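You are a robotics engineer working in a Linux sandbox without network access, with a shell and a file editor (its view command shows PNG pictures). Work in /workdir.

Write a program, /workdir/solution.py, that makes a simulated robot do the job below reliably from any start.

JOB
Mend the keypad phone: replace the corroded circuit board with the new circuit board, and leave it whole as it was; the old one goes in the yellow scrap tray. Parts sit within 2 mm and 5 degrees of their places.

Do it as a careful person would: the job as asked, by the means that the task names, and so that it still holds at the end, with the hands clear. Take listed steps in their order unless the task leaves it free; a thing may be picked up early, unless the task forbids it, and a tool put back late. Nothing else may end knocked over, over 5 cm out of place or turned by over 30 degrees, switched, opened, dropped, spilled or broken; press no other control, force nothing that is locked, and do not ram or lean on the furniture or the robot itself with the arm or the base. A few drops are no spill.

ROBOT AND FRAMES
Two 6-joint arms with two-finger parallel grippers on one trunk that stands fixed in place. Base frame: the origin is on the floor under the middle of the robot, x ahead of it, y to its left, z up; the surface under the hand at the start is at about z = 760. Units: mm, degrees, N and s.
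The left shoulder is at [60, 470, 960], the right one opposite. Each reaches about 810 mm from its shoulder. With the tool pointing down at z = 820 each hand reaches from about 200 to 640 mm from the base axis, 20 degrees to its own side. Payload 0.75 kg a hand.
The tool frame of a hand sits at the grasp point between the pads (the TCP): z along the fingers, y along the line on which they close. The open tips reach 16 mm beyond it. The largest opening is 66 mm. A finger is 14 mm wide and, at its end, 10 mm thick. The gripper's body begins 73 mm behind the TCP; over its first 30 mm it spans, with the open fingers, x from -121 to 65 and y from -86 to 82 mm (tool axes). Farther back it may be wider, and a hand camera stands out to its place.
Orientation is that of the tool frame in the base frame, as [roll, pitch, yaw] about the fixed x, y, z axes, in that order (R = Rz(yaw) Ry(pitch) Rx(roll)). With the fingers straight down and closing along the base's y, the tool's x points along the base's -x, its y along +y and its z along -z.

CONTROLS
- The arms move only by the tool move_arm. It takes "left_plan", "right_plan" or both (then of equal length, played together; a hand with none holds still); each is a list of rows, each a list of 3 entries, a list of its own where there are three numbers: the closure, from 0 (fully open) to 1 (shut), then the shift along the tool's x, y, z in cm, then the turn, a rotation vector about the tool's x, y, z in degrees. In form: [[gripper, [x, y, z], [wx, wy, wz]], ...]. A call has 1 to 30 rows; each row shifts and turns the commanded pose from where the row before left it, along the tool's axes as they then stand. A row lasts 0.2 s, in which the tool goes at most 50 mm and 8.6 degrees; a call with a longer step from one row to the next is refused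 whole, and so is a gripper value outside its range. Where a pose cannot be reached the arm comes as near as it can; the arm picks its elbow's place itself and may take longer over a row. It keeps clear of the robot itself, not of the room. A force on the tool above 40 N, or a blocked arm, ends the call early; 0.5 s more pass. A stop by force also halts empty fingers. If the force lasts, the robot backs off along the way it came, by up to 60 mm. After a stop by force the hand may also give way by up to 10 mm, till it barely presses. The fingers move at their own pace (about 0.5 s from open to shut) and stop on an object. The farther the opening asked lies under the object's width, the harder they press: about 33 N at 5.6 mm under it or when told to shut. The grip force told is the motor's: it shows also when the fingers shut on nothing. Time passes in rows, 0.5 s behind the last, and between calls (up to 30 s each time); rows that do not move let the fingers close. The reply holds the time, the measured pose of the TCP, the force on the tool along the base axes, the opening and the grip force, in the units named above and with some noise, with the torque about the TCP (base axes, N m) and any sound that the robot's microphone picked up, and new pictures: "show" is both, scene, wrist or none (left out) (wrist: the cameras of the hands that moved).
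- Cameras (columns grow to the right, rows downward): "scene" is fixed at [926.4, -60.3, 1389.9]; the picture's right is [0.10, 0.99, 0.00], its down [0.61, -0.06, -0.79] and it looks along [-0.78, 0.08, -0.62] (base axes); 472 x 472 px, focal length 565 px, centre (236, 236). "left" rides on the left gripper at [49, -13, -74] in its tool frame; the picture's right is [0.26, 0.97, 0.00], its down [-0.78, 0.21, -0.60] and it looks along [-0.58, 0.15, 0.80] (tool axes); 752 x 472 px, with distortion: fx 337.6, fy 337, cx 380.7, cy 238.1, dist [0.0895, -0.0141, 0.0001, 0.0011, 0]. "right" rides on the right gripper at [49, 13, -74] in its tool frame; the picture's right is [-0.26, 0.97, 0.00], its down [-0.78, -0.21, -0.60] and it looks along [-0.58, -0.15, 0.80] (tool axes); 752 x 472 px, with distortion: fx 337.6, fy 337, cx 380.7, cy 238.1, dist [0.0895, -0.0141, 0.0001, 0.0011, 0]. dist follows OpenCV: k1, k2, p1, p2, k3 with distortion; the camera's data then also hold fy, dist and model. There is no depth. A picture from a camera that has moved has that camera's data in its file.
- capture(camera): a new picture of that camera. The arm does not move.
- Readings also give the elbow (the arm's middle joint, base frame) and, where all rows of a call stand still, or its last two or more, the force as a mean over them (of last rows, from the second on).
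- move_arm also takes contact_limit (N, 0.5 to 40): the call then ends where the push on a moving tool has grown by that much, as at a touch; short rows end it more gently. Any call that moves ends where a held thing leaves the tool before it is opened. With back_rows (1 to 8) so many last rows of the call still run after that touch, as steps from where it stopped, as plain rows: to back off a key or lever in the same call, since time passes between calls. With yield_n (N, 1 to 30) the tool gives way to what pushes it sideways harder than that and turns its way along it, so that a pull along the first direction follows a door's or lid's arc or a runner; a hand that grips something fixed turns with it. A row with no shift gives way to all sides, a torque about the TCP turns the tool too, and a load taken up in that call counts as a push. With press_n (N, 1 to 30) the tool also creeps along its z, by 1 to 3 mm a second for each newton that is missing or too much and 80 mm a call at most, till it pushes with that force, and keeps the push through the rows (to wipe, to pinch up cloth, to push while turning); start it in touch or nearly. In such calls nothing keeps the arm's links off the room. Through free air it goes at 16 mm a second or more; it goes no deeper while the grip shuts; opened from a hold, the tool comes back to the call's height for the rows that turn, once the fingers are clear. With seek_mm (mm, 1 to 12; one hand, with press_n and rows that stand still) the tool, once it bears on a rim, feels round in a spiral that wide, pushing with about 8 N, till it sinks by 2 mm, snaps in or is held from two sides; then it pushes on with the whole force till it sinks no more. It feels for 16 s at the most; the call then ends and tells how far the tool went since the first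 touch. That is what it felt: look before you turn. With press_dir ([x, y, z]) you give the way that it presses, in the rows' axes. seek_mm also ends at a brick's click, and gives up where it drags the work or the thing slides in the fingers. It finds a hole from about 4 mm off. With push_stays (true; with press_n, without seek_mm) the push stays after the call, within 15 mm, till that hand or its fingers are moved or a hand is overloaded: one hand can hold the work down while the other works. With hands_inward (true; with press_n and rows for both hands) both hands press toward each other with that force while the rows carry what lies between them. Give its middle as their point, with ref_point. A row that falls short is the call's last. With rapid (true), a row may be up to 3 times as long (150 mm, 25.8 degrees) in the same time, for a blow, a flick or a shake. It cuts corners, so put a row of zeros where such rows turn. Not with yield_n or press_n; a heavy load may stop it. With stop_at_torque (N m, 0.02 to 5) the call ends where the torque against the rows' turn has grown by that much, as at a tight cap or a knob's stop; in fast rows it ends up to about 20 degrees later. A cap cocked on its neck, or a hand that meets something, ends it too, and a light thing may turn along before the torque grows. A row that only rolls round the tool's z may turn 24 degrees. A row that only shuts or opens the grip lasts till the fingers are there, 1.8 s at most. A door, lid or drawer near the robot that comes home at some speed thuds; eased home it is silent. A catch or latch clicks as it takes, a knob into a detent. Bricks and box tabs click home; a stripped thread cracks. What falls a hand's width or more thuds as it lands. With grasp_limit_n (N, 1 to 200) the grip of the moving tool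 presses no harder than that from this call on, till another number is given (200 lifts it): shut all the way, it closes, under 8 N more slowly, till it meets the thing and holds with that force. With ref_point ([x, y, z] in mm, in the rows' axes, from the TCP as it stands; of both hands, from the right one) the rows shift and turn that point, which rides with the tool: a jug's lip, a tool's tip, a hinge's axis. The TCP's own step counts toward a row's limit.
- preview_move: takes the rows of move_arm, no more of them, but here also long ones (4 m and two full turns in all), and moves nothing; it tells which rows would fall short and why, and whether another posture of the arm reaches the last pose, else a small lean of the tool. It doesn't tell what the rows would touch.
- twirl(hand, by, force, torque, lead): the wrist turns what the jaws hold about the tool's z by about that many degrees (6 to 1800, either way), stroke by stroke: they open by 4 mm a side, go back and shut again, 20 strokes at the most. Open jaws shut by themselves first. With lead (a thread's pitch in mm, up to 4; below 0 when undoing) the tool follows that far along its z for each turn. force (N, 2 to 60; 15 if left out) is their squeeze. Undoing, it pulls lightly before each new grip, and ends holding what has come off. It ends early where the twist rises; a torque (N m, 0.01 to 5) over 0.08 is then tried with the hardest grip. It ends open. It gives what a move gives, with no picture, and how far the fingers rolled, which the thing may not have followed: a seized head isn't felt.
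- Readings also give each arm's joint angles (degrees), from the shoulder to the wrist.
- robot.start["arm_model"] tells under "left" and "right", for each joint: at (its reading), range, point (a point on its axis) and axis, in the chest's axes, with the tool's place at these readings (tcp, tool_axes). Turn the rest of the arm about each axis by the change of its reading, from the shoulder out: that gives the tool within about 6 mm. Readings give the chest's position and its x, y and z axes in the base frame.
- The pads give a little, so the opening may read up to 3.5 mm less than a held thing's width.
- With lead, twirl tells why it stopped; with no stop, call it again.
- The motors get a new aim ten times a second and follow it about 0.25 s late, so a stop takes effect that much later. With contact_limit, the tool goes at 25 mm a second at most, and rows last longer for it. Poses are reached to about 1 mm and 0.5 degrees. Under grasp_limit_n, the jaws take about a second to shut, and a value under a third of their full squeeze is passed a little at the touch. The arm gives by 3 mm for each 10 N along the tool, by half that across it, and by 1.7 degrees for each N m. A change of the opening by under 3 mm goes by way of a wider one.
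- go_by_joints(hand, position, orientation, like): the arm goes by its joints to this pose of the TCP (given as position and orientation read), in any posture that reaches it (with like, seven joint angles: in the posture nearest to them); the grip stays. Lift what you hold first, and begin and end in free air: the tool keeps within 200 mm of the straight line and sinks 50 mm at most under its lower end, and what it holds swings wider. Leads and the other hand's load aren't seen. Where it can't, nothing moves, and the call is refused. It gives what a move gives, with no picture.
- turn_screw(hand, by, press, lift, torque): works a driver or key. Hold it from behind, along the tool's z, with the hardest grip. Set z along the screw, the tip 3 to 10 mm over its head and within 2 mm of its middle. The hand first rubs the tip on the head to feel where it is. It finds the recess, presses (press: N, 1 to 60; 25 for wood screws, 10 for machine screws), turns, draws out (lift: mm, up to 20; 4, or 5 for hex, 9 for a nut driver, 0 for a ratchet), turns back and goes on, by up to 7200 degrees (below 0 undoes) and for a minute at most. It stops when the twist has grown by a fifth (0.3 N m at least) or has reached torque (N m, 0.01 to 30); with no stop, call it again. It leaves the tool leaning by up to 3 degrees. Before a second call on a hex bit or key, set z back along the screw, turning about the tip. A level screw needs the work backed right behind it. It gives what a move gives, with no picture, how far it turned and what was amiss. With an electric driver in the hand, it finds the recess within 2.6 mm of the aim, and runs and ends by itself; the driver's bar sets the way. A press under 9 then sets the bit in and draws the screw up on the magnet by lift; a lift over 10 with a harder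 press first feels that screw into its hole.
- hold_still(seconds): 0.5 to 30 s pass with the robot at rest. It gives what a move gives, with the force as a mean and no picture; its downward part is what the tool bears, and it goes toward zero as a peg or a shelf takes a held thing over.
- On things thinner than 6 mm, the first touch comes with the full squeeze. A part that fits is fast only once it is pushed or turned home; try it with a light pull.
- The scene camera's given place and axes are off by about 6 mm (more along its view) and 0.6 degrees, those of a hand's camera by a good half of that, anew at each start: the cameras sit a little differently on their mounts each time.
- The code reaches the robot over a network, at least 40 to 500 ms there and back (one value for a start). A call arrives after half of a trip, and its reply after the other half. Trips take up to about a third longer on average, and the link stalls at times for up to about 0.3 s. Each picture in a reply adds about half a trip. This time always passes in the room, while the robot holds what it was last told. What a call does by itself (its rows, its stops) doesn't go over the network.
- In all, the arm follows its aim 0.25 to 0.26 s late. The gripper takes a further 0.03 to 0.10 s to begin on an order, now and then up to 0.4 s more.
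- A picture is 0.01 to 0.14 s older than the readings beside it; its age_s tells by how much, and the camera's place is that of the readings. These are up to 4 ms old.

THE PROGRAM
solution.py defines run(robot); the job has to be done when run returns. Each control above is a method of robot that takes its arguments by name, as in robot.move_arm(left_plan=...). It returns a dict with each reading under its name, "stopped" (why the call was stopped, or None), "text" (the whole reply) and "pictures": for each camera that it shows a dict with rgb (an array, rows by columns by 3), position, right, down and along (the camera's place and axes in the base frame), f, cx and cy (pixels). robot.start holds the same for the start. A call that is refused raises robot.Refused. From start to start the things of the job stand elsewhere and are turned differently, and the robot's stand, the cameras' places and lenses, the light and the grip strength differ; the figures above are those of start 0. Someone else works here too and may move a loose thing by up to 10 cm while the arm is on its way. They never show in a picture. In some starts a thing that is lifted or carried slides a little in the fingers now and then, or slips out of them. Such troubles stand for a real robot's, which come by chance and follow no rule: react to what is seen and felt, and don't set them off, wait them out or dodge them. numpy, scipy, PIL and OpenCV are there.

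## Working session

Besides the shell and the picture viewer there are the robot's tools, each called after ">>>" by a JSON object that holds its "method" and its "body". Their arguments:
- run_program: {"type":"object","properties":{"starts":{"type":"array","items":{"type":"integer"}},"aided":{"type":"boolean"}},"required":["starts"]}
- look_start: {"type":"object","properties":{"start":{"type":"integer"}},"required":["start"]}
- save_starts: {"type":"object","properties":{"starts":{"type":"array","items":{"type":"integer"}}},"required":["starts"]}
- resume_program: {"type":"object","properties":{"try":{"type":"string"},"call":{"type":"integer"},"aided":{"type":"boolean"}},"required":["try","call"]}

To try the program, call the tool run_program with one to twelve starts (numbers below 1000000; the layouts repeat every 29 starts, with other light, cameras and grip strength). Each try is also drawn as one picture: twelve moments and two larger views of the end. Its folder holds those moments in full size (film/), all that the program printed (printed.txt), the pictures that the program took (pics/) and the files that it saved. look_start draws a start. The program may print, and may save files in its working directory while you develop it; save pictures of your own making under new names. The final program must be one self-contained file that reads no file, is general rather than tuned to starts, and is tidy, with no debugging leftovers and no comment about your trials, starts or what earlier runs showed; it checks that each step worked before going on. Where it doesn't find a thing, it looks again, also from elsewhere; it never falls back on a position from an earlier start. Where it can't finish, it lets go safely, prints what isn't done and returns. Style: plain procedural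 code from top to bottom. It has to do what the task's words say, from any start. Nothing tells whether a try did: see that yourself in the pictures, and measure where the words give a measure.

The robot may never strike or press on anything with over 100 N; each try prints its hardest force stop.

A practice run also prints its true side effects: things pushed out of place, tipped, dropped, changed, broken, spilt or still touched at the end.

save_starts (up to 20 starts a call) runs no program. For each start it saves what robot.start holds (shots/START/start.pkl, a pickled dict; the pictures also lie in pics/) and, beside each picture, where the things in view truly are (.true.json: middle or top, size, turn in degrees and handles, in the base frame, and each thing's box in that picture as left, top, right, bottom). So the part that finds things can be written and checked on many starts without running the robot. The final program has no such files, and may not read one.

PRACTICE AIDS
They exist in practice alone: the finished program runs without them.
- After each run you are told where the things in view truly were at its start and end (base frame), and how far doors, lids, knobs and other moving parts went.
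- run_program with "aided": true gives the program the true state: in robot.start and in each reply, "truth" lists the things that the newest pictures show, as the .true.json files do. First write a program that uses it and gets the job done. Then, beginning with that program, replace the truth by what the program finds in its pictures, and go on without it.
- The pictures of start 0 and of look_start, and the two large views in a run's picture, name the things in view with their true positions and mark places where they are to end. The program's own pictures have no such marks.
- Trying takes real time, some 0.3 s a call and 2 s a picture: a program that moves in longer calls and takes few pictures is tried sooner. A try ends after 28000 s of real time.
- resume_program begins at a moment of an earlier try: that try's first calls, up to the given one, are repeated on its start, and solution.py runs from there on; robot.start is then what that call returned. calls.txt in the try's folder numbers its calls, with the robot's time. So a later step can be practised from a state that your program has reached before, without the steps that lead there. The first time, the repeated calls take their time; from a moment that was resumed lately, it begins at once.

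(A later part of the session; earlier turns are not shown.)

```bash
cd /workdir; cat dev/p2_fit.py dev/p3_models.py dev/dbg.py
```

```text
# ---------------------------------------------------------------- fitting solids to a picture's edges

COLOURS = dict(table=(138, 88, 80), plate=(190, 190, 190), plate_side=(125, 120, 118), blue=(95, 118, 168),
               blue_side=(65, 78, 114), dark=(62, 60, 58), grey=(128, 128, 126), grey_side=(70, 70, 70), black=(25, 25, 28),
               green=(75, 155, 95), white=(238, 238, 234), steel=(185, 185, 188), sky=(120, 175, 235), yellow=(225, 185, 50),
               red=(242, 125, 112), mould=(175, 192, 155), hidden=(0, 0, 0))
PAINT = {name: k for k, name in enumerate(COLOURS)}
RGB = np.array(list(COLOURS.values()), float)
CHANNELS = np.array([[0.58, 0.58, 0.58], [1.6, -1.6, 0], [-0.9, -0.9, 1.8]])


def rect(x0, x1, y0, y1, radius=0.0):
    corners = [(x1 - radius, y0 + radius), (x1 - radius, y1 - radius), (x0 + radius, y1 - radius), (x0 + radius, y0 + radius)]
    if not radius:
        return np.array(corners, float)
    arcs = np.radians(90 * np.arange(-1, 3)[:, None] + np.linspace(0, 90, 5))
    return np.vstack([np.c_[x + radius * np.cos(a), y + radius * np.sin(a)] for (x, y), a in zip(corners, arcs)])


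def disc(x, y, radius):
    angles = np.arange(10) * np.pi / 5
    return np.c_[x + radius * np.cos(angles), y + radius * np.sin(angles)]


def edge(a, b, spacing=2.5):
    """Points along a line, each with the line's direction."""
    count = max(1, round(norm(b - a) / spacing))
    return np.c_[a + np.outer((np.arange(count) + 0.5) / count, b - a), np.tile((b - a) / norm(b - a), (count, 1))]


def prism(outline, z0, z1, top, side=None, edges=True):
    """A convex solid: its planes, their paints and points on its edges."""
    ends = np.roll(outline, -1, 0)
    normals = (ends - outline)[:, ::-1] * [1, -1] / norm(ends - outline, axis=1)[:, None]
    walls = np.c_[normals, np.zeros(len(outline)), (normals * outline).sum(1)]
    levels = [z1, z0] if z1 - z0 > 0.5 else [z1]
    points = np.vstack([edge(np.r_[a, z], np.r_[b, z]) for a, b in zip(outline, ends) for z in levels])
    return dict(planes=np.vstack([[0, 0, 1, z1], [0, 0, -1, -z0], walls]), edges=points if edges else points[:0],
                paints=np.array([PAINT[top]] + [PAINT[side or top]] * (len(outline) + 1)))


def fingers(gap, paint='hidden'):
    solids = []
    for side in (-1, 1):
        flip, out = np.array([1, side, 1]), np.array([0, gap / 2, 0])
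        tip = (np.array([[8, 0, 16.6], [8, 0.8, 16.6], [-2.15, 0.8, 16.6], [-2.15, 0, 16.6]]) + out) * flip
        root = (np.array([[17.4, 4.2, -29.7], [17.4, 21.2, -29.7], [-18.1, 21.2, -29.7], [-18.1, 4.2, -29.7]]) + out) * flip
        planes = np.unique(ConvexHull(np.vstack([tip, tip + 1.8 * (root - tip)])).equations.round(6), axis=0) * [1, 1, 1, -1]
        points = np.vstack([edge(tip[0], tip[3], 1.0), edge(tip[1], tip[1] + 0.8 * (root[1] - tip[1]), 1.4),
                            edge(tip[3], tip[3] + 1.2 * (root[3] - tip[3]), 1.4)])
        solids.append(dict(planes=planes, paints=np.full(len(planes), PAINT[paint]), edges=points))
    return solids


def project(pic, points):
    x, y = points[..., 0] / points[..., 2], points[..., 1] / points[..., 2]
    k1, k2, p1, p2, k3 = pic.get('dist', np.zeros(5))
    r2 = x * x + y * y
    radial = 1 + r2 * (k1 + r2 * (k2 + r2 * k3))
    u = pic['f'] * (x * radial + 2 * p1 * x * y + p2 * (r2 + 2 * x * x)) + pic['cx'] - 0.5
    v = pic.get('fy', pic['f']) * (y * radial + p1 * (r2 + 2 * y * y) + 2 * p2 * x * y) + pic['cy'] - 0.5
    return np.stack([u, v], -1)


def rays(pic, pixels):
    lens = np.array([[pic['f'], 0, pic['cx'] - 0.5], [0, pic.get('fy', pic['f']), pic['cy'] - 0.5], [0, 0, 1]])
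    flat = cv2.undistortPoints(np.asarray(pixels, float).reshape(-1, 1, 2), lens, np.array(pic.get('dist', np.zeros(5)), float))
    return np.c_[flat.reshape(-1, 2), np.ones(len(flat))]


def cast(bodies, directions):
    """Depth and paint of the first solid that each camera ray meets."""
    depth, paint = np.full(len(directions), 1e9), np.zeros(len(directions), int)
    for solids, seen in bodies:
        origin, local = inv(seen)[:3, 3], directions @ seen[:3, :3]
        for solid in solids:
            normals = solid['planes'][:, :3]
            rate = local @ normals.T
            rate[np.abs(rate) < 1e-9] = 1e-9
            reach = (solid['planes'][:, 3] - normals @ origin) / rate
            entry = np.where(rate < 0, reach, -1e9)
            near = entry.max(1)
            hit = (near < np.where(rate > 0, reach, 1e9).min(1)) & (near > 0) & (near < depth)
            depth[hit], paint[hit] = near[hit], solid['paints'][entry[hit].argmax(1)]
    return depth, paint


def visible_edges(pic, solids, seen, front, behind):
    """Edge points that show a change of colour: index, place, pixel, normal and that change."""
    edges = np.vstack([solid['edges'] for solid in solids])
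    points = apply(seen, edges[:, :3])
    index = np.flatnonzero((points[:, 2] > 15) & (norm(points[:, :2], axis=1) < 1.5 * points[:, 2]))
    pixels = project(pic, points[index])
    inside = ((pixels > 4) & (pixels < np.array(pic['rgb'].shape[1::-1]) - 5)).all(1)
    index, pixels = index[inside], pixels[inside]
    if len(index) == 0:
        return index, edges[index, :3], pixels, pixels, edges[index, :3]
    along = project(pic, points[index] + 0.1 * edges[index, 3:] @ seen[:3, :3].T) - pixels
    normals = along[:, ::-1] * [-1, 1] / (norm(along, axis=1)[:, None] + 1e-12)
    probes = np.vstack([pixels + gap * normals for gap in (-2.2, -0.3, 0.3, 2.2)])
    directions = rays(pic, probes)
    depth, paint = cast([(solids, seen), *front], directions)
    paint[depth > 1e8] = cast(behind, directions[depth > 1e8])[1]
    depth, paint = depth.reshape(4, -1), paint.reshape(4, -1)
    change, step = (RGB[paint[3]] - RGB[paint[0]]) @ CHANNELS.T, (RGB[paint[2]] - RGB[paint[1]]) @ CHANNELS.T
    part = (step * change).sum(1) / ((change ** 2).sum(1) + 1e-9)
    keep = (np.abs(depth[1:3].min(0) - points[index, 2]) < 1.5) & (paint != PAINT['hidden']).all(0) & (np.abs(part - 1) < 0.35)
    return index[keep], edges[index[keep], :3], pixels[keep], normals[keep], change[keep]


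def edge_strength(pic, pixels, normals, change, reach):
    """How strongly the picture changes in the expected way, in half pixels along each normal."""
    steps = np.arange(-reach - 3, reach + 3.01, 0.5)
    image, profile = pic['rgb'].astype(np.float32), 0
    for aside in (-1.5, 0, 1.5):
        at = (pixels[:, None] + steps[:, None] * normals[:, None] + aside * (normals[:, ::-1] * [1, -1])[:, None]).astype(np.float32)
        profile = profile + cv2.remap(image, at[..., 0], at[..., 1], cv2.INTER_LINEAR, borderMode=cv2.BORDER_REPLICATE) / 3
    gradient = 2 * gaussian_filter1d(profile @ CHANNELS.T, 1.6, axis=1, order=1)[:, 6:-6]
    strength = (gradient * (change / norm(change, axis=1)[:, None])[:, None]).sum(2).clip(0)
    return steps[6:-6], strength * (strength / (norm(gradient, axis=2) + 1e-6)) ** 2


def nearest_peaks(steps, strength, centre, width):
    peak = (strength >= maximum_filter1d(strength, 3, axis=1)) & (strength > 2.0)
    peak[:, [0, -1]] = False
    score = peak * np.sqrt(strength) * np.exp(-0.5 * ((steps - centre[:, None]) / width) ** 2)
    k = score.argmax(1).clip(1, len(steps) - 2)
    a, b, c = (strength[np.arange(len(k)), k + d] for d in (-1, 0, 1))
    return steps[k] + (0.25 * (a - c) / np.minimum(a - 2 * b + c, -1e-6)).clip(-0.5, 0.5), score.max(1) > 1e-3


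def fit(pic, solids, guess, spread, front=(), behind=(), pivot=np.eye(4), reaches=(24, 8, 4, 3)):
    """Fit a body's pose in the camera's frame; spread is the doubt of the guess along and about the pivot's axes."""
    random, seen, prior = np.random.default_rng(0), guess, np.array(spread, float) ** -2
    for reach in reaches:
        index, points, pixels, normals, change = visible_edges(pic, solids, seen, front, behind)
        if len(points) < 12:
            return dict(seen=guess, score=0.0)
        steps, strength = edge_strength(pic, pixels, normals, change, reach)
        nudged = [project(pic, apply(seen @ pivot @ pose(*d) @ inv(pivot), points)) for d in 0.01 * np.eye(6)]
        jac = 100 * ((np.array(nudged) - pixels) * normals).sum(2).T
        moved, step = unpose(inv(guess @ pivot) @ seen @ pivot), np.zeros(6)
        if reach > 5:
            ridges = strength.clip(0, 12) / 12 * (strength >= maximum_filter1d(strength, 5, axis=1))
            cloud = inv(np.diag(prior) + jac.T @ jac / len(jac) / (reach / 2) ** 2)
            for blur in np.geomspace(reach / 5, 1, 5):
                reward = np.pad((5 * blur * gaussian_filter1d(ridges, 2 * blur, axis=1)).clip(0, 1), ((0, 0), (1, 1)))
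                tries = random.multivariate_normal(step, cloud, 1200)
                cells = np.rint(2 * (tries @ jac.T + reach) + 1).astype(int).clip(0, len(steps) + 1)
                score = reward[np.arange(len(jac)), cells].mean(1) - 0.005 * (tries + moved) ** 2 @ prior
                best = tries[np.argsort(-score)[:30]]
                step, cloud = best.mean(0), 1.5 * np.cov(best.T) + 0.05 * cloud
        for width in (2.0, 1.5, 1.0, 1.0):
            found, ok = nearest_peaks(steps, strength, jac @ step, width)
            weight = ok * (1 - ((found - jac @ step) / (2 * width)) ** 2).clip(0) ** 2 / 4
            information = (jac.T * weight) @ jac + np.diag(prior)
            step = np.linalg.solve(information, (jac.T * weight) @ found - prior * moved)
        seen = seen @ pivot @ pose(*step) @ inv(pivot)
    good = ok & (np.abs(found - jac @ step) < 1.2)
    return dict(seen=seen,
                share=good.mean(),  #DBG
                dbg=dict(idx=index, P=points, uv=pixels + normals * found[:, None], nrm=normals, good=good, ok=ok, e=found - jac @ step),  #DBG
                score=good.sum() / (len(good) + 10))


def likeness(pic, thing, seen, front, behind):
    """How well the colours on and round a thing agree with the picture, and how much of it the picture shows."""
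    length, width, height = thing['size']
    xs, ys = np.linspace(-1, 1, 30) * (length / 2 + 10), np.linspace(-1, 1, 18) * (width / 2 + 10)
    points = apply(seen, np.stack(np.meshgrid(xs, ys, [height]), -1).reshape(-1, 3))
    points = points[(points[:, 2] > 15) & (norm(points[:, :2], axis=1) < 1.5 * points[:, 2])]
    pixels, directions = project(pic, points).round().astype(int), points / points[:, 2:]
    depth, paint = cast([(thing['solids'], seen), *front], directions)
    paint[depth > 1e8] = cast(behind, directions[depth > 1e8])[1]
    shown = ((pixels >= 0) & (pixels < pic['rgb'].shape[1::-1])).all(1) & (paint != PAINT['hidden'])
    if shown.sum() < 20:
        return 0.0, 0.0
    expected, found = RGB[paint[shown]] @ CHANNELS.T, pic['rgb'][pixels[shown, 1], pixels[shown, 0]] @ CHANNELS.T
    expected, found = expected - expected.mean(0), found - found.mean(0)
    return (expected * found).sum() / (norm(expected) * norm(found) + 1), shown.sum() / (len(xs) * len(ys))


def unfold(pic, camera, xs, ys, z, blind=()):
    """The picture laid out on a level plane (rows along x), and which cells it truly shows."""
    grid = np.stack(np.meshgrid(xs, ys, [z], indexing='ij'), -1)[:, :, 0]
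    points = apply(inv(camera), grid)
    known = norm(points[..., :2], axis=2) < 1.4 * points[..., 2]
    points[~known] = 0, 0, 1
    pixels = project(pic, points).astype(np.float32)
    known &= ((pixels > 1) & (pixels < np.array(pic['rgb'].shape[1::-1]) - 2)).all(2)
    known[known] = cast(blind, points[known] / points[known, 2:])[0] > 1e8
    image = cv2.remap(cv2.blur(pic['rgb'], (3, 3)), pixels[..., 0], pixels[..., 1], cv2.INTER_LINEAR)
    return image.astype(np.float32), cv2.erode(known.astype(np.uint8), np.ones((5, 5))) > 0


def likely_places(pic, camera, thing, foot, blind, near, radius, cell=2.5, count=4):
    """Places on a level plane where the picture is most like the thing seen from above."""
    extent = np.abs(np.vstack([solid['edges'] for solid in thing['solids']])).max(0)
    xs, ys = (np.arange(-int(side / cell + 4), int(side / cell + 4) + 1) * cell for side in extent[:2])
    grid = np.stack(np.meshgrid(xs / 1e4, ys / 1e4, [1.0], indexing='ij'), -1).reshape(-1, 3)
    paints = cast([(thing['solids'], pose(z=1e4, rx=180))], grid * [1, -1, 1])[1].reshape(len(xs), len(ys))
    pattern = cv2.GaussianBlur((RGB[paints] @ CHANNELS.T).astype(np.float32), (0, 0), 0.7)
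    xs, ys = np.arange(120, 740, cell), np.arange(-650, 650, cell)
    image, known = unfold(pic, camera, xs, ys, foot + extent[2] / 2, blind)
    if known.sum() < 500:
        return []
    left, top, columns, rows = cv2.boundingRect(known.astype(np.uint8))
    down, across = slice(max(top - 12, 0), top + rows + 12), slice(max(left - 12, 0), left + columns + 12)
    xs, ys, image, known = xs[down], ys[across], image[down, across], known[down, across]
    image[~known] = np.median(image[known], 0)
    image = (image @ CHANNELS.T).astype(np.float32)
    best, angle = np.zeros(known.shape), np.zeros(known.shape)
    size = int(norm(pattern.shape[:2])) // 2 * 2 + 1
    for yaw in range(0, 180, 10):
        turn = cv2.getRotationMatrix2D((pattern.shape[1] // 2, pattern.shape[0] // 2), yaw, 1)
        turn[:, 2] += size // 2 - np.array(pattern.shape[1::-1]) // 2
        kernel = cv2.warpAffine(pattern - pattern.mean((0, 1)), turn, (size, size))
        area = cv2.warpAffine(np.ones(pattern.shape[:2], np.float32), turn, (size, size))
        spread = cv2.filter2D((image ** 2).sum(2), -1, area) - (cv2.filter2D(image, -1, area) ** 2).sum(2) / area.sum()
        for half in (0, 180):
            match = sum(cv2.filter2D(image[..., k], -1, np.rot90(kernel[..., k], half // 90).copy()) for k in range(3))
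            score = match / norm(kernel) / np.sqrt(spread.clip(0) + 0.1 * norm(kernel) ** 2)
            angle[score > best], best = yaw + half, np.maximum(score, best)
    if near is not None:
        best *= np.hypot(xs[:, None] - near[0, 3], ys - near[1, 3]) < radius
    rows, columns = np.nonzero((best == maximum_filter(best, 13)) & (best > 0.35))
    order = np.argsort(-best[rows, columns])[:count]
    return [pose(xs[i], ys[j], foot, rz=angle[i, j]) for i, j in zip(rows[order], columns[order])]


# ---------------------------------------------------------------- the things (x along them, z up from their foot)

def board(paint, shield):
    outline = np.array([[54.1, -13], [54.1, 21.15], [-54.1, 21.15], [-54.1, -21.15], [45.9, -21.15]])
    solids = [prism(outline, 0, 1.5, paint), prism(disc(42.9, 0, 4), 1.5, 4, 'dark'),
              prism(rect(-27.65, -3.75, -20, 20), 1.5, 4.55, shield, paint), prism(rect(2.3, 32.15, -20, 20), 1.5, 4.55, shield, paint)]
    return dict(size=(108, 42, 5), seat=pose(0, 0, 26), grips=(-20, -12, 12, 20, 28), tips=-1.0, gap=48, solids=solids)


THINGS = {
    'holder': dict(size=(118, 52, 26), solids=[
        prism(rect(-74.7, 74.7, -47.6, 47.6), 0, 10.7, 'plate', 'plate_side'),
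        prism(rect(-58.75, 58.75, -25.7, 25.7, 7), 20.2, 25.05, 'blue', 'blue_side'),
        prism(rect(-49.8, 4.8, -19.2, 19.2), 25.05, 25.1, 'white'), prism(rect(9.7, 47.6, -18.2, 18.2), 25.05, 25.1, 'white'),
        *[prism(rect(x - 5.35, x + 5.35, -16.7, 16.7), 10.7, 22.2, 'dark') for x in (-64.45, 64.45)],
        *[prism(disc(x, y, 2.8), 22.2, 22.5, 'steel') for x in (-64.9, 64.9) for y in (-10, 10)]]),
    'tray': dict(size=(150, 85, 22), solids=[prism(rect(-75, 75, -42.7, 42.7, 8.4), 9, 22, 'yellow')], walls=[
        prism(rect(*sides), 0, 22, 'yellow') for sides in ((-75, -70, -43, 43), (70, 75, -43, 43), (-75, 75, -43, -38), (-75, 75, 38, 43))]),
    'rest': dict(size=(120, 64, 5), solids=[prism(rect(-60, 60, -32, 32), 0, 4, 'sky'), prism(rect(-45, 45, -13, 13), 4, 11, 'sky')]),
    'cover': dict(size=(119, 53, 8), seat=pose(0, 0, 34), grips=(-18, 0, 18), tips=1.7, gap=64,
                  presses=((0, 8.1), (-32, 8.1), (30, 8.1)), solids=[
        prism(rect(-59.5, 59.5, -26.4, 26.4, 7.3), 0, 8.1, 'blue', 'blue_side'), prism(rect(37.7, 47.3, -5, 5), 8.1, 8.15, 'black')]),
    'battery': dict(size=(62, 40, 7.5), seat=pose(-16.6, 0, 34), grips=(0,), tips=1.6, gap=50, solids=[
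        prism(rect(-30.8, 30.8, -19.8, 19.8), 0, 7.45, 'white'), prism(rect(21.9, 29.6, -19, 19), 7.45, 7.5, 'red')]),
    'frame': dict(size=(118, 52, 7), seat=pose(0, 0, 26.5), grips=(-18, 0, 18), tips=1.8, gap=63,
                  presses=((-2, 7), (-30, 7), (38, 11)), solids=[
        prism(rect(-59, 59, -25.65, 25.65, 7), 0, 7, 'grey', 'grey_side'), prism(rect(24, 54, -23, 23), 7, 11, 'grey'),
        prism(rect(-37.4, -3.4, -14.9, 14.9), 7, 7.05, 'white'), prism(rect(2.25, 6.6, -18, 18), 7, 7.05, 'red')]),
    'old board': board('mould', 'mould'),
    'new board': board('green', 'white')}


def phone(parts):
    """The holder and the parts that are seated in it, as one thing."""
    solids, (length, width, height) = list(THINGS['holder']['solids']), THINGS['holder']['size']
    for name in parts:
        shift = THINGS[name]['seat'][:3, 3]
        height = max(height, shift[2] + THINGS[name]['size'][2])
        for solid in THINGS[name]['solids']:
            planes = solid['planes'] + np.outer(solid['planes'][:, :3] @ shift, [0, 0, 0, 1])
            solids.append(dict(solid, planes=planes, edges=solid['edges'] + np.r_[shift, 0, 0, 0]))
    return dict(size=(length, width, height), solids=solids)


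def corners(name, place, margin=0):
    x, y = np.array(THINGS[name]['size'][:2]) / 2 + margin
    return apply(place, np.c_[rect(-x, x, -y, y), np.zeros(4)])


import pickle, time
np.set_printoptions(precision=1, suppress=True, linewidth=200)
LOG, FITS, LINES, T0 = [], [], [], [0]
def say(*a):
    LINES.append(' '.join(str(x) for x in a))
def note(world, arm, tag, ref=None, part=None, extra='', **more):
    t, r = tool(arm), arm['reading']
    u = unpose((inv(ref) if ref is not None else np.eye(4)) @ (t @ inv(DOWN) if part is None else part))
    say('%3d %4.0f %s %-6s' % (len(LOG), r['time'], arm['hand'][0], tag), u.round(1) + 0, 'F', force(arm).round(0) + 0, 'o', opening(arm), (r['stopped'] or '')[:18], world.pop('last', ''), extra)
    LOG.append(dict(tag=tag, hand=arm['hand'], reading=r, tool=t, mount=arm['mount'].copy(), offset=arm['offset'].copy(), aim=arm['aim'].copy(), held=arm['held'], holds=arm['holds'],
                    fits=list(FITS), places=dict(world['places']), seated=list(world['seated']), **more))
    FITS.clear()
_take_reading = take_reading
def take_reading(arm, reading):
    for l in reading['text'].split('\n'):
        if 'heard' in l.lower(): say('   ', l, '%.0f' % reading['time'])
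    return _take_reading(arm, reading)
_print = print
def print(*a):
    say('!!!', *a); _print(*a)
def dump():
    pickle.dump(LOG, open('log.pkl', 'wb'))
    open('trace.txt', 'w').write('\n'.join(LINES) + '\n')
```

```bash
cd /workdir; cat dev/p4_see.py
```

```text
# ---------------------------------------------------------------- seeing

GRID_X, GRID_Y = np.arange(150, 700, 2.5), np.arange(-650, 650, 2.5)
UNSEEN, FREE, TAKEN = 0, 1, 2


def seat_of(world, name):
    return world['places']['holder'] @ THINGS[name]['seat']


def place_of(world, name):
    if name in world['seated'] and 'holder' in world['places']:
        return seat_of(world, name)
    return world['places'].get(name)


def hand_view(arm):
    """The hand camera's newest picture, its pose, and the things that ride in front of it."""
    riders = {'fingers': (fingers(opening(arm)), inv(arm['mount']))}
    if arm['holds']:
        riders[arm['holds']] = THINGS[arm['holds']]['solids'], inv(arm['mount']) @ arm['held']
    return arm['reading']['pictures'][arm['hand']], tool(arm) @ arm['mount'], riders


def scene_view(world):
    pic = world['robot'].capture(camera='scene')['pictures']['scene']
    u, _, vt = np.linalg.svd(np.c_[pic['right'], pic['down'], pic['along']])
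    eye = pose(*pic['position'])
    eye[:3, :3] = u @ vt
    return pic, eye, {}


def calibrate(arm):
    """Measure how the camera sits on the hand, from the outlines of the fingers."""
    nominal, found = MOUNT[arm['hand']], []
    for gap in (44, 54, OPEN):
        pic = set_grip(arm, gap, show=True)['pictures'][arm['hand']]
        fits = [fit(pic, fingers(opening(arm), 'dark'), inv(nominal @ pose(z=depth)), (2.5, 2.5, 4, 0.3, 0.3, 0.3),
                    pivot=nominal, reaches=(30, 10, 4, 3)) for depth in (-8, 0, 8)]
        found.append(unpose(inv(max(fits, key=lambda f: f['score'])['seen'] @ nominal)))
    arm['mount'] = nominal @ pose(*np.median(found, 0))
    say('mount', arm['hand'], np.median(found, 0), np.ptp(found, axis=0)[:3])  #DBG


def surroundings(world, name, view):
    """A thing's model, the bodies that may hide it and those that may lie behind it."""
    _, eye, riders = view
    front, behind = [body for other, body in riders.items() if other != name], []
    for other in THINGS:
        if other != name and place_of(world, other) is not None and not (name == 'holder' and other in world['seated']):
            covers = 'seat' in THINGS[other] and 'seat' not in THINGS[name]
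            (front if covers else behind).append((THINGS[other]['solids'], inv(eye) @ place_of(world, other)))
    return phone(world['seated']) if name == 'holder' else THINGS[name], front, behind


def fit_near(world, name, view, place, wide):
    """Fit a thing near a place: its pose, how well edges and colours agree, and a merit for comparing places."""
    pic, eye, _ = view
    thing, front, behind = surroundings(world, name, view)
    seen = inv(eye) @ place
    far = np.clip(12 * pic['f'] / norm(seen[:3, 3]), 8, 40).round()
    lean = 8 if 'seat' in thing else 4
    spread, reaches = ((7, 7, 9, lean, lean, 6), (far, max(far // 3, 6), 4, 3)) if wide else ((2, 2, 2, 1, 1, 1), (10, 4, 3))
    found = fit(pic, thing['solids'], seen, spread, front, behind, reaches=reaches)
    alike, shown = likeness(pic, thing, found['seen'], front, behind)
    place = eye @ found['seen']
    merit = (found['score'] + 0.3 * alike - 0.003 * slope(place) - 0.5 * max(0.6 - shown, 0)
             - 0.01 * max(TABLE - 10 - place[2, 3], 0))
    return dict(found, place=place, alike=alike, merit=merit)


def refit(world, name, view, found):
    """Fit again from the last fit while that gains; a part that fits poorly is also tried tipped to either side."""
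    for _ in range(3):
        tips = (0, -15, 15) if 'seat' in THINGS[name] and 0.6 < found['score'] < 0.85 else (0,)
        again = max((fit_near(world, name, view, found['place'] @ pose(rx=tip), True) for tip in tips), key=lambda f: f['merit'])
        gain, found = again['merit'] - found['merit'], max(found, again, key=lambda f: f['merit'])
        if gain < 0.015:
            break
    return found


def spot(world, name, view, guess, afresh=False):
    """The pose in which a picture shows a thing near a guess, or None; afresh, it may also lie end for end."""
    best = fit_near(world, name, view, guess, afresh)
    if afresh:
        turned = fit_near(world, name, view, guess @ pose(rz=180), True)
        best = refit(world, name, view, turned if turned['score'] > best['score'] + 0.02 else best)
    elif best['score'] < 0.82:
        wide = fit_near(world, name, view, guess, True)
        if wide['score'] > max(best['score'] + 0.1, 0.45):
            wide = refit(world, name, view, wide)
        best = max(best, wide, key=lambda f: f['score'])
    world['last'] = world.get('last', '') + ' %s %.2f/%.2f' % (name[:3], best['score'], best['alike'])  #DBG
    FITS.append((name, best))  #DBG
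    return best['place'] if best['score'] > 0.58 and best['alike'] > 0.3 else None


def search(world, name, view, near=None):
    """The most likely pose of a thing anywhere in a picture, with its merit."""
    pic, eye, _ = view
    thing, front, _ = surroundings(world, name, view)
    guesses = likely_places(pic, eye, thing, TABLE + 4 * ('seat' in thing), front, near, 160)
    if 'seat' in thing:
        guesses += likely_places(pic, eye, thing, TABLE + 28, front, world['places']['holder'], 70, count=2)
    if not guesses:
        return dict(merit=0.0, place=None)

    def merit(found):
        rivals = [place for other, place in world['places'].items() if other != name and not {name, other} & {'holder', 'tray'}]
        crowded = any(apart(found['place'], place) < 35 for place in rivals)
        misses = sum(other == name and apart(found['place'], place) < 15 for other, place in world['missed'])
        return found['merit'] - 0.15 * crowded - 0.08 * misses

    fits = [fit_near(world, name, view, guess @ pose(rz=turn), True) for guess, turn in product(guesses, (0, 180))]
    best = refit(world, name, view, max(fits, key=merit))
    world['last'] = world.get('last', '') + ' %s m%.2f %.2f/%.2f' % (name[:3], merit(best), best['score'], best['alike'])  #DBG
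    FITS.append((name, best))  #DBG
    return dict(best, merit=merit(best))


def locate(world, arm, name, afresh):
    """The pose in which the hand camera shows a thing at its last place or, afresh, round it; else None."""
    guess, view = world['places'][name], hand_view(arm)
    found = spot(world, name, view, guess, afresh)
    if found is None and afresh:
        best = search(world, name, view, near=guess)
        found = best['place'] if best['merit'] > 0.95 else None
    return found


def lose(world, name):
    """Give up a thing's place, so that it is looked for anew."""
    world['missed'].append((name, world['places'].pop(name)))
    world['lost'].setdefault(name, world['missed'][-1][1])
    raise Trouble('the %s is not where it was' % name)


def sight_holder(world, arm, afresh=False):
    """Correct the arm's readings by what its camera sees of the holder."""
    holder, found = world['places']['holder'], locate(world, arm, 'holder', afresh)
    arm['has_bearings'] = False
    if found is None and afresh:
        lose(world, 'holder')
    if found is None:
        raise Trouble('the holder is not seen')
    if arm['offset'].any() and apart(found, holder) > 25:
        world['places']['holder'] = level(found, TABLE)
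        raise Trouble('the holder has moved')
    if abs(heading(inv(holder) @ found)) > 90:
        holder = world['places']['holder'] = holder @ pose(rz=180)
    q = inverse(arm, holder @ inv(found) @ tool(arm), arm['q'] + arm['offset'], least_bend=3)
    if q is None or np.abs(q - arm['q']).max() > 20:
        raise Trouble('the view of the holder does not agree with the arm')
    arm['offset'], arm['has_bearings'] = q - arm['q'], True


def watch(world, arm, name, afresh=False):
    """Measure a loose thing anew in the hand camera's picture; give how far it is from where it was thought."""
    guess, found = world['places'][name], locate(world, arm, name, afresh)
    if found is None:
        lose(world, name)
    world['places'][name] = found
    world['lost'].pop(name, None)
    return norm(found[:3, 3] - guess[:3, 3])


def spans(arm, name):
    """Whether the fingers stand as far apart as a part is wide."""
    return -9 < opening(arm) - THINGS[name]['size'][1] < 2


def is_holding(arm):
    return arm['holds'] is not None and spans(arm, arm['holds'])


def watch_held(world, arm):
    """Check that the part is still between the fingers, and measure how it hangs there."""
    for droop in (0, 15, -15, 30, -30) if is_holding(arm) else ():
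        guess = tool(arm) @ pose(z=TIP, ry=droop) @ pose(z=-TIP) @ arm['held']
        found = spot(world, arm['holds'], hand_view(arm), guess)
        if found is not None:
            arm['held'] = inv(tool(arm)) @ found
            return
    raise Trouble('the %s has slipped' % arm['holds'])


def look_for_rest(world, view):
    """Note the rest if a picture shows it by the new board."""
    if 'rest' not in world['places']:
        best = search(world, 'rest', view, near=world['places']['new board'])
        if best['merit'] > 0.9:
            world['places']['rest'] = standing(best['place'], view[1])


def observe(world, arm, name, afresh=False):
    """Update all that matters for handling a part; give how far the part is from where it was thought."""
    places = world['places']
    if name in world['seated']:
        sight_holder(world, arm, afresh)
        return 0.0
    change = watch(world, arm, name, afresh)
    if afresh and name == 'new board':
        look_for_rest(world, hand_view(arm))
    for other in ('rest', 'tray') if afresh else ():
        if other in places and apart(places[other], places[name]) < 110:
            found = spot(world, other, hand_view(arm), places[other], True)
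            if found is not None:
                places[other] = found
                watch(world, arm, name)
    return change


def map_ground(world, view):
    """Mark where a picture shows bare table and where something else."""
    pic, eye, riders = view
    image, known = unfold(pic, eye, GRID_X, GRID_Y, TABLE, riders.values())
    tint = image @ CHANNELS[1:].T / (image.sum(2, keepdims=True) + 30)
    usual = np.median(tint[known & (GRID_X[:, None] > 300)], 0)
    along, across = tint @ usual / (usual @ usual), tint @ (usual[::-1] * [1, -1]) / (usual @ usual)
    thin = cv2.morphologyEx(image.min(2), cv2.MORPH_TOPHAT, np.ones((5, 5))) > 60
    other = (along < 0.22) | (np.abs(across) > 0.05 + 0.13 * along) | thin
    _, labels, stats, _ = cv2.connectedComponentsWithStats(other.astype(np.uint8))
    bare = ~other | (stats[labels, cv2.CC_STAT_AREA] < 8)
    known &= np.hypot(GRID_X[:, None] - eye[0, 3], GRID_Y - eye[1, 3]) < 1.3 * (eye[2, 3] - TABLE)
    world['ground'][known] = np.where(bare, FREE, TAKEN)[known]


def rest_arm(arm):
    travel(arm, pose(290, 330 * arm['side'], TABLE + 260) @ DOWN, 150)


def facing(arm, point, offset, limit):
    """A pose at an offset over a point, turned away from the shoulder and leaning about the point as far as the reach needs."""
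    way = point[:2] - arm['points'][1, :2]
    for lean in range(0, limit, 3):
        goal = pose(*point, rz=np.degrees(np.arctan2(way[1], way[0]))) @ pose(ry=-lean) @ offset @ DOWN
        if reach(arm, goal) < 580:
            break
    return goal


def view_from_above(arm, point, height):
    arm['grip'] = 0.0
    travel(arm, pulled_in(arm, facing(arm, np.r_[point, TABLE], pose(-15 - 0.17 * height, 0, height), 22)), 110, show=True)
    return hand_view(arm)


def use(world, arm):
    """Clear the way for an arm, and let it take its bearings from the holder if it has none."""
    if world['busy'] is not arm and world['busy'] is not None:
        rest_arm(world['busy'])
    world['busy'] = arm
    if 'holder' not in world['places'] or arm['has_bearings']:
        return
    for heights in (170, 240, 130, 200), (110, 140):
        for height in heights:
            view_from_above(arm, world['places']['holder'][:2, 3], height)
            if locate(world, arm, 'holder', True) is not None:
                break
            note(world, arm, 'unseen')  #DBG
        sight_holder(world, arm, afresh=True)
        note(world, arm, 'adjust', extra=arm['offset'])  #DBG


def arm_for(world, point):
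    """The arm at work if the point is within its reach, else the nearer one."""
    arm = world['busy']
    if arm is None or norm(point - arm['points'][1, :2]) > 615:
        arm = world['arms']['left' if point[1] > 0 else 'right']
    use(world, arm)
    return arm


def survey(world, arm, point):
    use(world, arm)
    view = view_from_above(arm, point, 240)
    map_ground(world, view)
    note(world, arm, 'survey', ground=world['ground'].copy())  #DBG
    return view


def standing(place, eye):
    """A pose set upright on the table, moved there along the line of sight."""
    sight = place[:3, 3] - eye[:3, 3]
    return level(shifted(place, *sight * (TABLE - place[2, 3]) / sight[2]), TABLE)


def find(world, name):
    """Look for a thing round its last place, with the scene camera and all over the table; ask less of it with each view."""
    last = world['lost'].get(name)
    middle = world['places'].get('holder', pose(400)) if last is None else last
    tour = sorted((pose(x, y) for x in (350, 490) for y in (170, 340, 0, -170, -340)), key=lambda place: apart(place, middle))
    stops = [(None, None)] + [(place, None) for place in tour]
    if last is not None:
        stops[:0] = [(last, last), (None, last)] + [(shifted(last, *way), last) for way in ((-90, 0), (70, 0), (0, 110), (0, -110))]
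    best = dict(merit=0.0)
    for count, (over, near) in enumerate(stops):
        if over is None:
            view = scene_view(world)
        else:
            point = np.array([np.clip(over[0, 3], 280, 620), over[1, 3]])
            view = survey(world, arm_for(world, point), point)
        found = search(world, name, view, near)
        say('find', name, over is not None and point, world.pop('last', ''), None if found['place'] is None else unpose(found['place']))  #DBG
        if found['merit'] > max(best['merit'], 0.65):
            best = found if 'seat' in THINGS[name] else dict(found, place=standing(found['place'], view[1]))
            if over is None or apart(over, best['place']) > 50:
                stops.insert(count + 1, (best['place'], best['place']))
        if best['merit'] > max(1.02 - 0.015 * count, 0.88):
            world['places'][name] = best['place']
            return
    raise Trouble('the %s is not found' % name)


def find_all(world, names):
    for name in names:
        if name not in world['places']:
            find(world, name)
```

```bash
cd /workdir; sed -n 1,290p dev/p5_do.py
```

```text
# ---------------------------------------------------------------- planning

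CLEARANCE = 25.0
HOVER = 2.8
STACK = ['new board', 'frame', 'battery', 'cover']


def grasp_pose(name, x, turn=0):
    """The tool in the part's frame: at x along it, turned about the upright."""
    return pose(x, 0, THINGS[name]['tips'] + TIP, rz=turn) @ DOWN


def final_pose(world, arm, name, x, turn, target):
    """Where the part ends if this arm with this grasp can bring it to the target, else None."""
    goals = []
    if target == 'seat' and turn == 0 and x + THINGS[name]['seat'][0, 3] < -10:
        goals = [seat_of(world, name)]
    elif target == 'tray':
        goals = [world['places']['tray'] @ pose(z=4, rz=angle) for angle in (0, 180)]
        goals.sort(key=lambda goal: abs(wrap(heading(goal) + turn)))
    return next((goal for goal in goals if can_work(arm, goal @ grasp_pose(name, x, turn))), None)


def inside(world, name, other, margin=0):
    """Whether the middle of a thing lies within the outline of another."""
    if other not in world['places']:
        return False
    middle = (inv(world['places'][other]) @ place_of(world, name))[:2, 3]
    return (np.abs(middle) < np.array(THINGS[other]['size'][:2]) / 2 + margin).all()


def blocked(world, name, goal):
    """How far over a loose part's foot the fingertips would stay because the fingers meet another thing."""
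    if name in world['seated']:
        return 0.0
    half = THINGS[name]['gap'] / 2
    tips = np.array([[x, side * (half + y), 500 + TIP] for x in (-6, 3, 11) for y in (-1, 3, 7, FINGER + 1) for side in (-1, 1)])
    eye, bodies = goal @ pose(z=-500), []
    for other, thing in THINGS.items():
        if other != name and place_of(world, other) is not None:
            bodies.append((thing.get('walls', thing['solids']), inv(eye) @ place_of(world, other)))
    return max(0.0, 500 + TIP + THINGS[name]['tips'] - cast(bodies, tips / (500 + TIP))[0].min())


def plan(world, name, target, failed):
    """The best arm and grasp for a part, or None; its end pose is None if the part must lie on the table first."""
    options, place, grips = [], place_of(world, name), THINGS[name]['grips']
    for arm, x, turn in product(world['arms'].values(), grips, (0, 180)):
        grasp = grasp_pose(name, x, turn)
        if can_work(arm, place @ grasp):
            end, short = final_pose(world, arm, name, x, turn, target), blocked(world, name, place @ grasp)
            wanted = grips[0] if target == 'seat' and end is not None else 0
            cost = (4 * (end is None) + 0.03 * abs(x - wanted) + turn / 180 + 0.02 * max(reach(arm, place @ grasp) - 500, 0)
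                    + 0.6 * (arm is not world['busy']) + 3 * failed.count((x, turn)) + 2.5 * max(short - 1.5, 0))
            options.append(dict(cost=cost, arm=arm, x=x, turn=turn, end=end, grasp=grasp, short=short))
    return min(options, key=lambda option: option['cost'], default=None)


def cells(points):
    """Columns and rows of points in the ground map."""
    return ((points[:, 1::-1] - [GRID_Y[0], GRID_X[0]]) / 2.5).round().astype(np.int32)


def obstacles(world, but=None, brink=True):
    """The cells of the ground map that are not bare; one part, or what is off the table's brink, may be left out."""
    taken = ((world['ground'] == TAKEN) & (brink | np.logical_or.accumulate(world['ground'] == FREE))).astype(np.uint8)
    if but is not None:
        cv2.fillConvexPoly(taken, cells(corners(but, world['places'][but], 8)), 0)
    for other, place in world['places'].items():
        if other != but:
            cv2.fillConvexPoly(taken, cells(corners(other, place, (16, 22) if other == 'holder' else 0)), 1)
    return taken


def covered(grid, name, yaw, margin):
    """For each cell as the middle of a part, the share of the part and a margin round it that lies on marked cells."""
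    outline = (corners(name, pose(rz=yaw), margin)[:, 1::-1] / 2.5 + 40).round().astype(np.int32)
    kernel = cv2.fillConvexPoly(np.zeros((81, 81), np.float32), outline, 1)
    return cv2.filter2D(grid.astype(np.float32), -1, kernel / kernel.sum())


def best_spot(world, arm, name, grasp, target):
    """A place on the table for a part from which it can go on to the target, and the share of it not yet seen."""
    holder, arms = world['places']['holder'], world['arms'].values()
    taken, standing_up, unseen = obstacles(world), obstacles(world, brink=False), world['ground'] == UNSEEN
    beside = (THINGS[name]['gap'] - THINGS[name]['size'][1]) / 2 + FINGER
    x, y = np.meshgrid(GRID_X, GRID_Y, indexing='ij')

    def span(hand, goal):
        wrist = apply(goal, [0, 0, -200]) - hand['points'][1]
        return np.hypot(x + wrist[0], y + wrist[1])

    grip = THINGS[name]['grips'][0]
    onward = [hand for hand in arms if final_pose(world, hand, name, grip, 0, 'tray' if target == 'tray' else 'seat') is not None]
    shared = np.maximum(*[span(hand, DOWN) for hand in arms]) < 670
    base = 0.25 * np.abs(np.hypot(x - holder[0, 3], y - holder[1, 3]) - 200) + 150 * shared * (target == 'aside')
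    choices = []
    for margin, yaw in product((16, 9, 5, 2, 0), range(-180, 180, 15)):
        doubt = covered(unseen, name, yaw, margin + 4)
        clear = covered(taken, name, yaw, margin + 4) + covered(standing_up, name, yaw, (margin, margin + beside)) < 2e-4
        for hand in onward or [arm]:
            near, far = np.sort([span(arm, pose(rz=yaw) @ grasp), span(hand, pose(rz=yaw) @ grasp_pose(name, grip))], 0)
            usable = clear & (near > 280) & (far < 582) & (x > holder[0, 3] - 135) & (x < 600)
            cost = base + 40 * doubt + 0.7 * (far - 460).clip(0) + 0.5 * (360 - near).clip(0)
            cost = np.where(usable, cost + 0.15 * abs(yaw) + 5 * (16 - margin) + 20 * (hand is not arm), np.inf)
            cell = np.unravel_index(cost.argmin(), cost.shape)
            if usable[cell]:
                choices.append((cost[cell], pose(x[cell], y[cell], TABLE, rz=yaw), hand, doubt[cell]))
    for _, place, hand, doubt in sorted(choices, key=lambda choice: choice[0]):
        if can_work(arm, place @ grasp) and can_work(hand, place @ grasp_pose(name, grip)):
            return place, doubt
    if (world['ground'] == UNSEEN).all():
        raise Trouble('there is no room on the table for the %s' % name)
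    world['ground'][:] = UNSEEN
    return best_spot(world, arm, name, grasp, target)


def free_spot(world, arm, name, grasp, target):
    """A place on the table that has just been seen to be bare."""
    seen_from = None
    for _ in range(8):
        place, doubt = best_spot(world, arm, name, grasp, target)
        if seen_from is not None and doubt < 0.03 and apart(place, seen_from) < 90:
            return place
        seen_from = place
        survey(world, arm, place[:2, 3])
    raise Trouble('no bare place is seen for the %s' % name)


def slide_way(world, arm, name):
    """The level shift that brings a part past nothing to a roomy place within the arm's reach."""
    place, room = world['places'][name], 2.5 * cv2.distanceTransform(1 - obstacles(world, but=name), cv2.DIST_L2, 3)
    ends = corners(name, place)
    outline = np.vstack([edge(a, b, 8)[:, :3] for a, b in zip(ends, np.roll(ends, 1, 0))])
    options = []
    for angle in np.radians(np.arange(0, 360, 15)):
        clearances = []
        for length in range(0, 160, 5):
            shift = length * np.array([np.cos(angle), np.sin(angle), 0])
            columns, rows = cells(outline + shift).clip(0, np.array(room.shape[::-1]) - 1).T
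            clearances.append(room[rows, columns].clip(0, 8).mean())
            if clearances[-1] < max(clearances) - 0.3:
                break
            span = reach(arm, shifted(place, *shift) @ grasp_pose(name, 0))
            cost = 0.3 * length + 4 * max(25 - room[rows, columns].min(), 0) + 2 * max(span - 550, 300 - span, 0)
            options += [(cost, shift)] * int(length >= 25 and span < 585)
    if not options:
        raise Trouble('the %s is hemmed in' % name)
    return min(options, key=lambda option: option[0])[1]


# ---------------------------------------------------------------- handling

def look_at(world, arm, name, turn, height):
    """Look closely at a part, with the hand turned as for taking it."""
    use(world, arm)
    arm['grip'] = 1 - THINGS[name]['gap'] / OPEN
    place = place_of(world, name)
    goal = pulled_in(arm, level(place, place[2, 3]) @ pose(rz=turn) @ pose(-THINGS[name]['size'][0] / 4 - 6, 0, height) @ DOWN)
    travel(arm, goal, 95 if apart(goal, tool(arm)) > 70 else 0, show=True)
    change = observe(world, arm, name, afresh=True)
    note(world, arm, 'look', place_of(world, name), extra='%s moved %.0f slope %.1f' % (name, change, slope(place_of(world, name))))  #DBG
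    return change


def inspect(world, name):
    """Measure where a part lies; near the holder, measure both in one picture."""
    place = world['places'][name]
    arm = arm_for(world, place[:2, 3])
    look_at(world, arm, name, 180 * (abs(wrap(heading(place) - heading(tool(arm) @ DOWN))) > 90), 55)
    if apart(world['places'][name], world['places']['holder']) < 45:
        seen = inv(tool(arm)) @ world['places'][name]
        sight_holder(world, arm)
        fits = [fit_near(world, name, hand_view(arm), guess, False) for guess in (tool(arm) @ seen, seat_of(world, name))]
        world['places'][name] = max(fits, key=lambda found: found['score'])['place']
        note(world, arm, 'check', seat_of(world, name), world['places'][name], extra='%s %.1f %s' % (name, *seat_error(world, name, world['places'][name])))  #DBG


def unseat(world, name):
    if name in world['seated']:
        world['places'][name] = seat_of(world, name)
        world['seated'].remove(name)


def touch_pose(world, arm, name):
    """The tool with its fingertips on the middle of a part."""
    goal = facing(arm, apply(world['places'][name], [0, 0, THINGS[name]['size'][2]]), pose(8, 0, TIP), 37)
    if not can_work(arm, goal):
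        raise Trouble('the %s is out of reach' % name)
    return goal


def slide(world, name):
    """Draw a part along the table under the fingertips, to where it can be gripped."""
    point = world['places'][name][:2, 3]
    arm = min(world['arms'].values(), key=lambda hand: norm(point - hand['points'][1, :2]))
    survey(world, arm, point)
    observe(world, arm, name, afresh=True)
    travel(arm, shifted(touch_pose(world, arm, name), z=35), 95, show=True)
    observe(world, arm, name, afresh=True)
    shift, top = slide_way(world, arm, name), touch_pose(world, arm, name)
    note(world, arm, 'touch', extra='%s shift %s' % (unpose(world['places'][name]), shift))  #DBG
    arm['grip'] = 0.7
    move(arm, shifted(top, z=12), pace=8)
    touch_down(arm, top, 4)
    note(world, arm, 'touch', top @ inv(DOWN))  #DBG
    start = shifted(top, z=min(tool(arm)[2, 3] - top[2, 3], 0) - 6)
    move(arm, start, shifted(start, *shift), pace=4, free=False)
    note(world, arm, 'slid', shifted(top, *shift) @ inv(DOWN))  #DBG
    move(arm, shifted(tool(arm), z=25), pace=8)
    world['places'][name] = shifted(world['places'][name], *shift)


def take(world, name, way):
    """Bring the fingers down round a part by eye, less deep if it leans; grip it and lift it."""
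    thing, arm, roll = THINGS[name], way['arm'], place_of(world, name)[2, 1]
    room, shift = (thing['gap'] - thing['size'][1]) / 2, 0.0
    tips = thing['tips'] if inside(world, name, 'holder') else min(thing['tips'], 0.3)
    if abs(roll) > 0.1:
        room, shift, tips = 3, np.sign(roll) * (room - 3), np.clip(11 * abs(roll) - 1.5, tips, thing['tips'] + 2.7)
    grasp, clear = shifted(way['grasp'], 0, shift, tips - thing['tips']), thing['size'][2] - tips + 3
    arm['grip'], height, patience, bumps = 1 - thing['gap'] / OPEN, clear + 15, 0.0, 0
    for _ in range(16):
        move(arm, place_of(world, name) @ pose(z=height) @ grasp, pace=20 if height > clear else 6, show=True)
        if observe(world, arm, name) > 12:
            raise Trouble('the %s has moved' % name)
        along, aside, deep, *turns = unpose(inv(place_of(world, name) @ grasp) @ tool(arm))
        note(world, arm, 'take%.0f' % height, place_of(world, name) @ grasp @ inv(DOWN))  #DBG
        lined_up = abs(along) < 3 and norm(turns) < 2.5
        bears, overlap = force(arm)[2] > 6, thing['size'][2] - (inv(place_of(world, name)) @ tool(arm))[2, 3] + TIP
        if height == 0 and bears and lined_up and abs(aside) < 1.8 and overlap > 1.2:
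            break
        if force(arm)[2] > 8 and deep < -2.5 - height:
            height, bumps = clear + 15, bumps + 1
            if bumps > 1:
                raise Trouble('something is in the way of the fingers beside the %s' % name)
        elif height > clear:
            height = clear if room < 4 or abs(aside) > 2.5 else 0
        elif height > 0:
            height = 0 if lined_up and abs(aside) < room - 2 + patience else clear
        elif lined_up and abs(aside) < 1.8 and -1.5 - patience < deep < 2.2:
            break
        elif abs(aside) > room - 0.8 and deep < -1.5:
            height = clear
        patience += 0.15
    else:
        raise Trouble('the fingers do not get round the %s' % name)
    set_grip(arm, 0)
    unseat(world, name)
    note(world, arm, 'grip')  #DBG
    if not spans(arm, name):
        set_grip(arm, thing['gap'])
        raise Trouble('the fingers missed the %s' % name)
    arm['holds'], arm['held'] = name, inv(tool(arm)) @ world['places'].pop(name)
    move(arm, shifted(tool(arm), z=16), pace=3, show=True)
    watch_held(world, arm)
    note(world, arm, 'lift', extra=unpose(inv(grasp @ arm['held'])))  #DBG


def over_phone(world):
    """The height over the table at which a carried part clears the phone."""
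    return phone(world['seated'])['size'][2] + CLEARANCE


def end_first(arm, start, end):
    """The heading in which to carry a part: end first if the wrist allows, so that its long sides stay free if it falls."""
    way = end[:2, 3] - start[:2, 3]
    along, options = np.degrees(np.arctan2(way[1], way[0])), []
    for yaw, extra in (along, 0), (along + 180, 0), (heading(start), 300 * (norm(way) > 80) - 20), (heading(end), 300):
        places = pose(*start[:3, 3], rz=yaw), pose(*end[:3, 3], rz=yaw), end
        joints = [inverse(arm, pulled_in(arm, place @ inv(arm['held']))) for place in places]
        if all(q is not None for q in joints) and max(abs(joints[0][5]), abs(joints[1][5])) < WRIST:
            options.append((extra + abs(joints[0][5] - arm['q'][5]) + abs(joints[2][5] - joints[1][5]), yaw))
    return min(options, default=(0, heading(end)))[1]


def carry(world, arm, place):
    """Carry the held part in short legs, and see after each how it hangs in the fingers."""
    here, z, legs = tool(arm) @ arm['held'], TABLE + over_phone(world), [[]]
    if apart(here, place) > 12:
        start, end = level(here, z), level(place, z)
        yaw, count = end_first(arm, start, end), int(apart(start, end) / 110) + 2
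        legs = [[pose(*point, rz=yaw)] for point in np.linspace(start[:3, 3], end[:3, 3], count)]
        legs[0].insert(0, shifted(here, z=z - here[2, 3]))
        legs[-1].append(end)
    legs[-1].append(place)
    for leg in legs:
        move(arm, *[pulled_in(arm, stop @ inv(arm['held'])) for stop in leg], pace=24, show=True)
```

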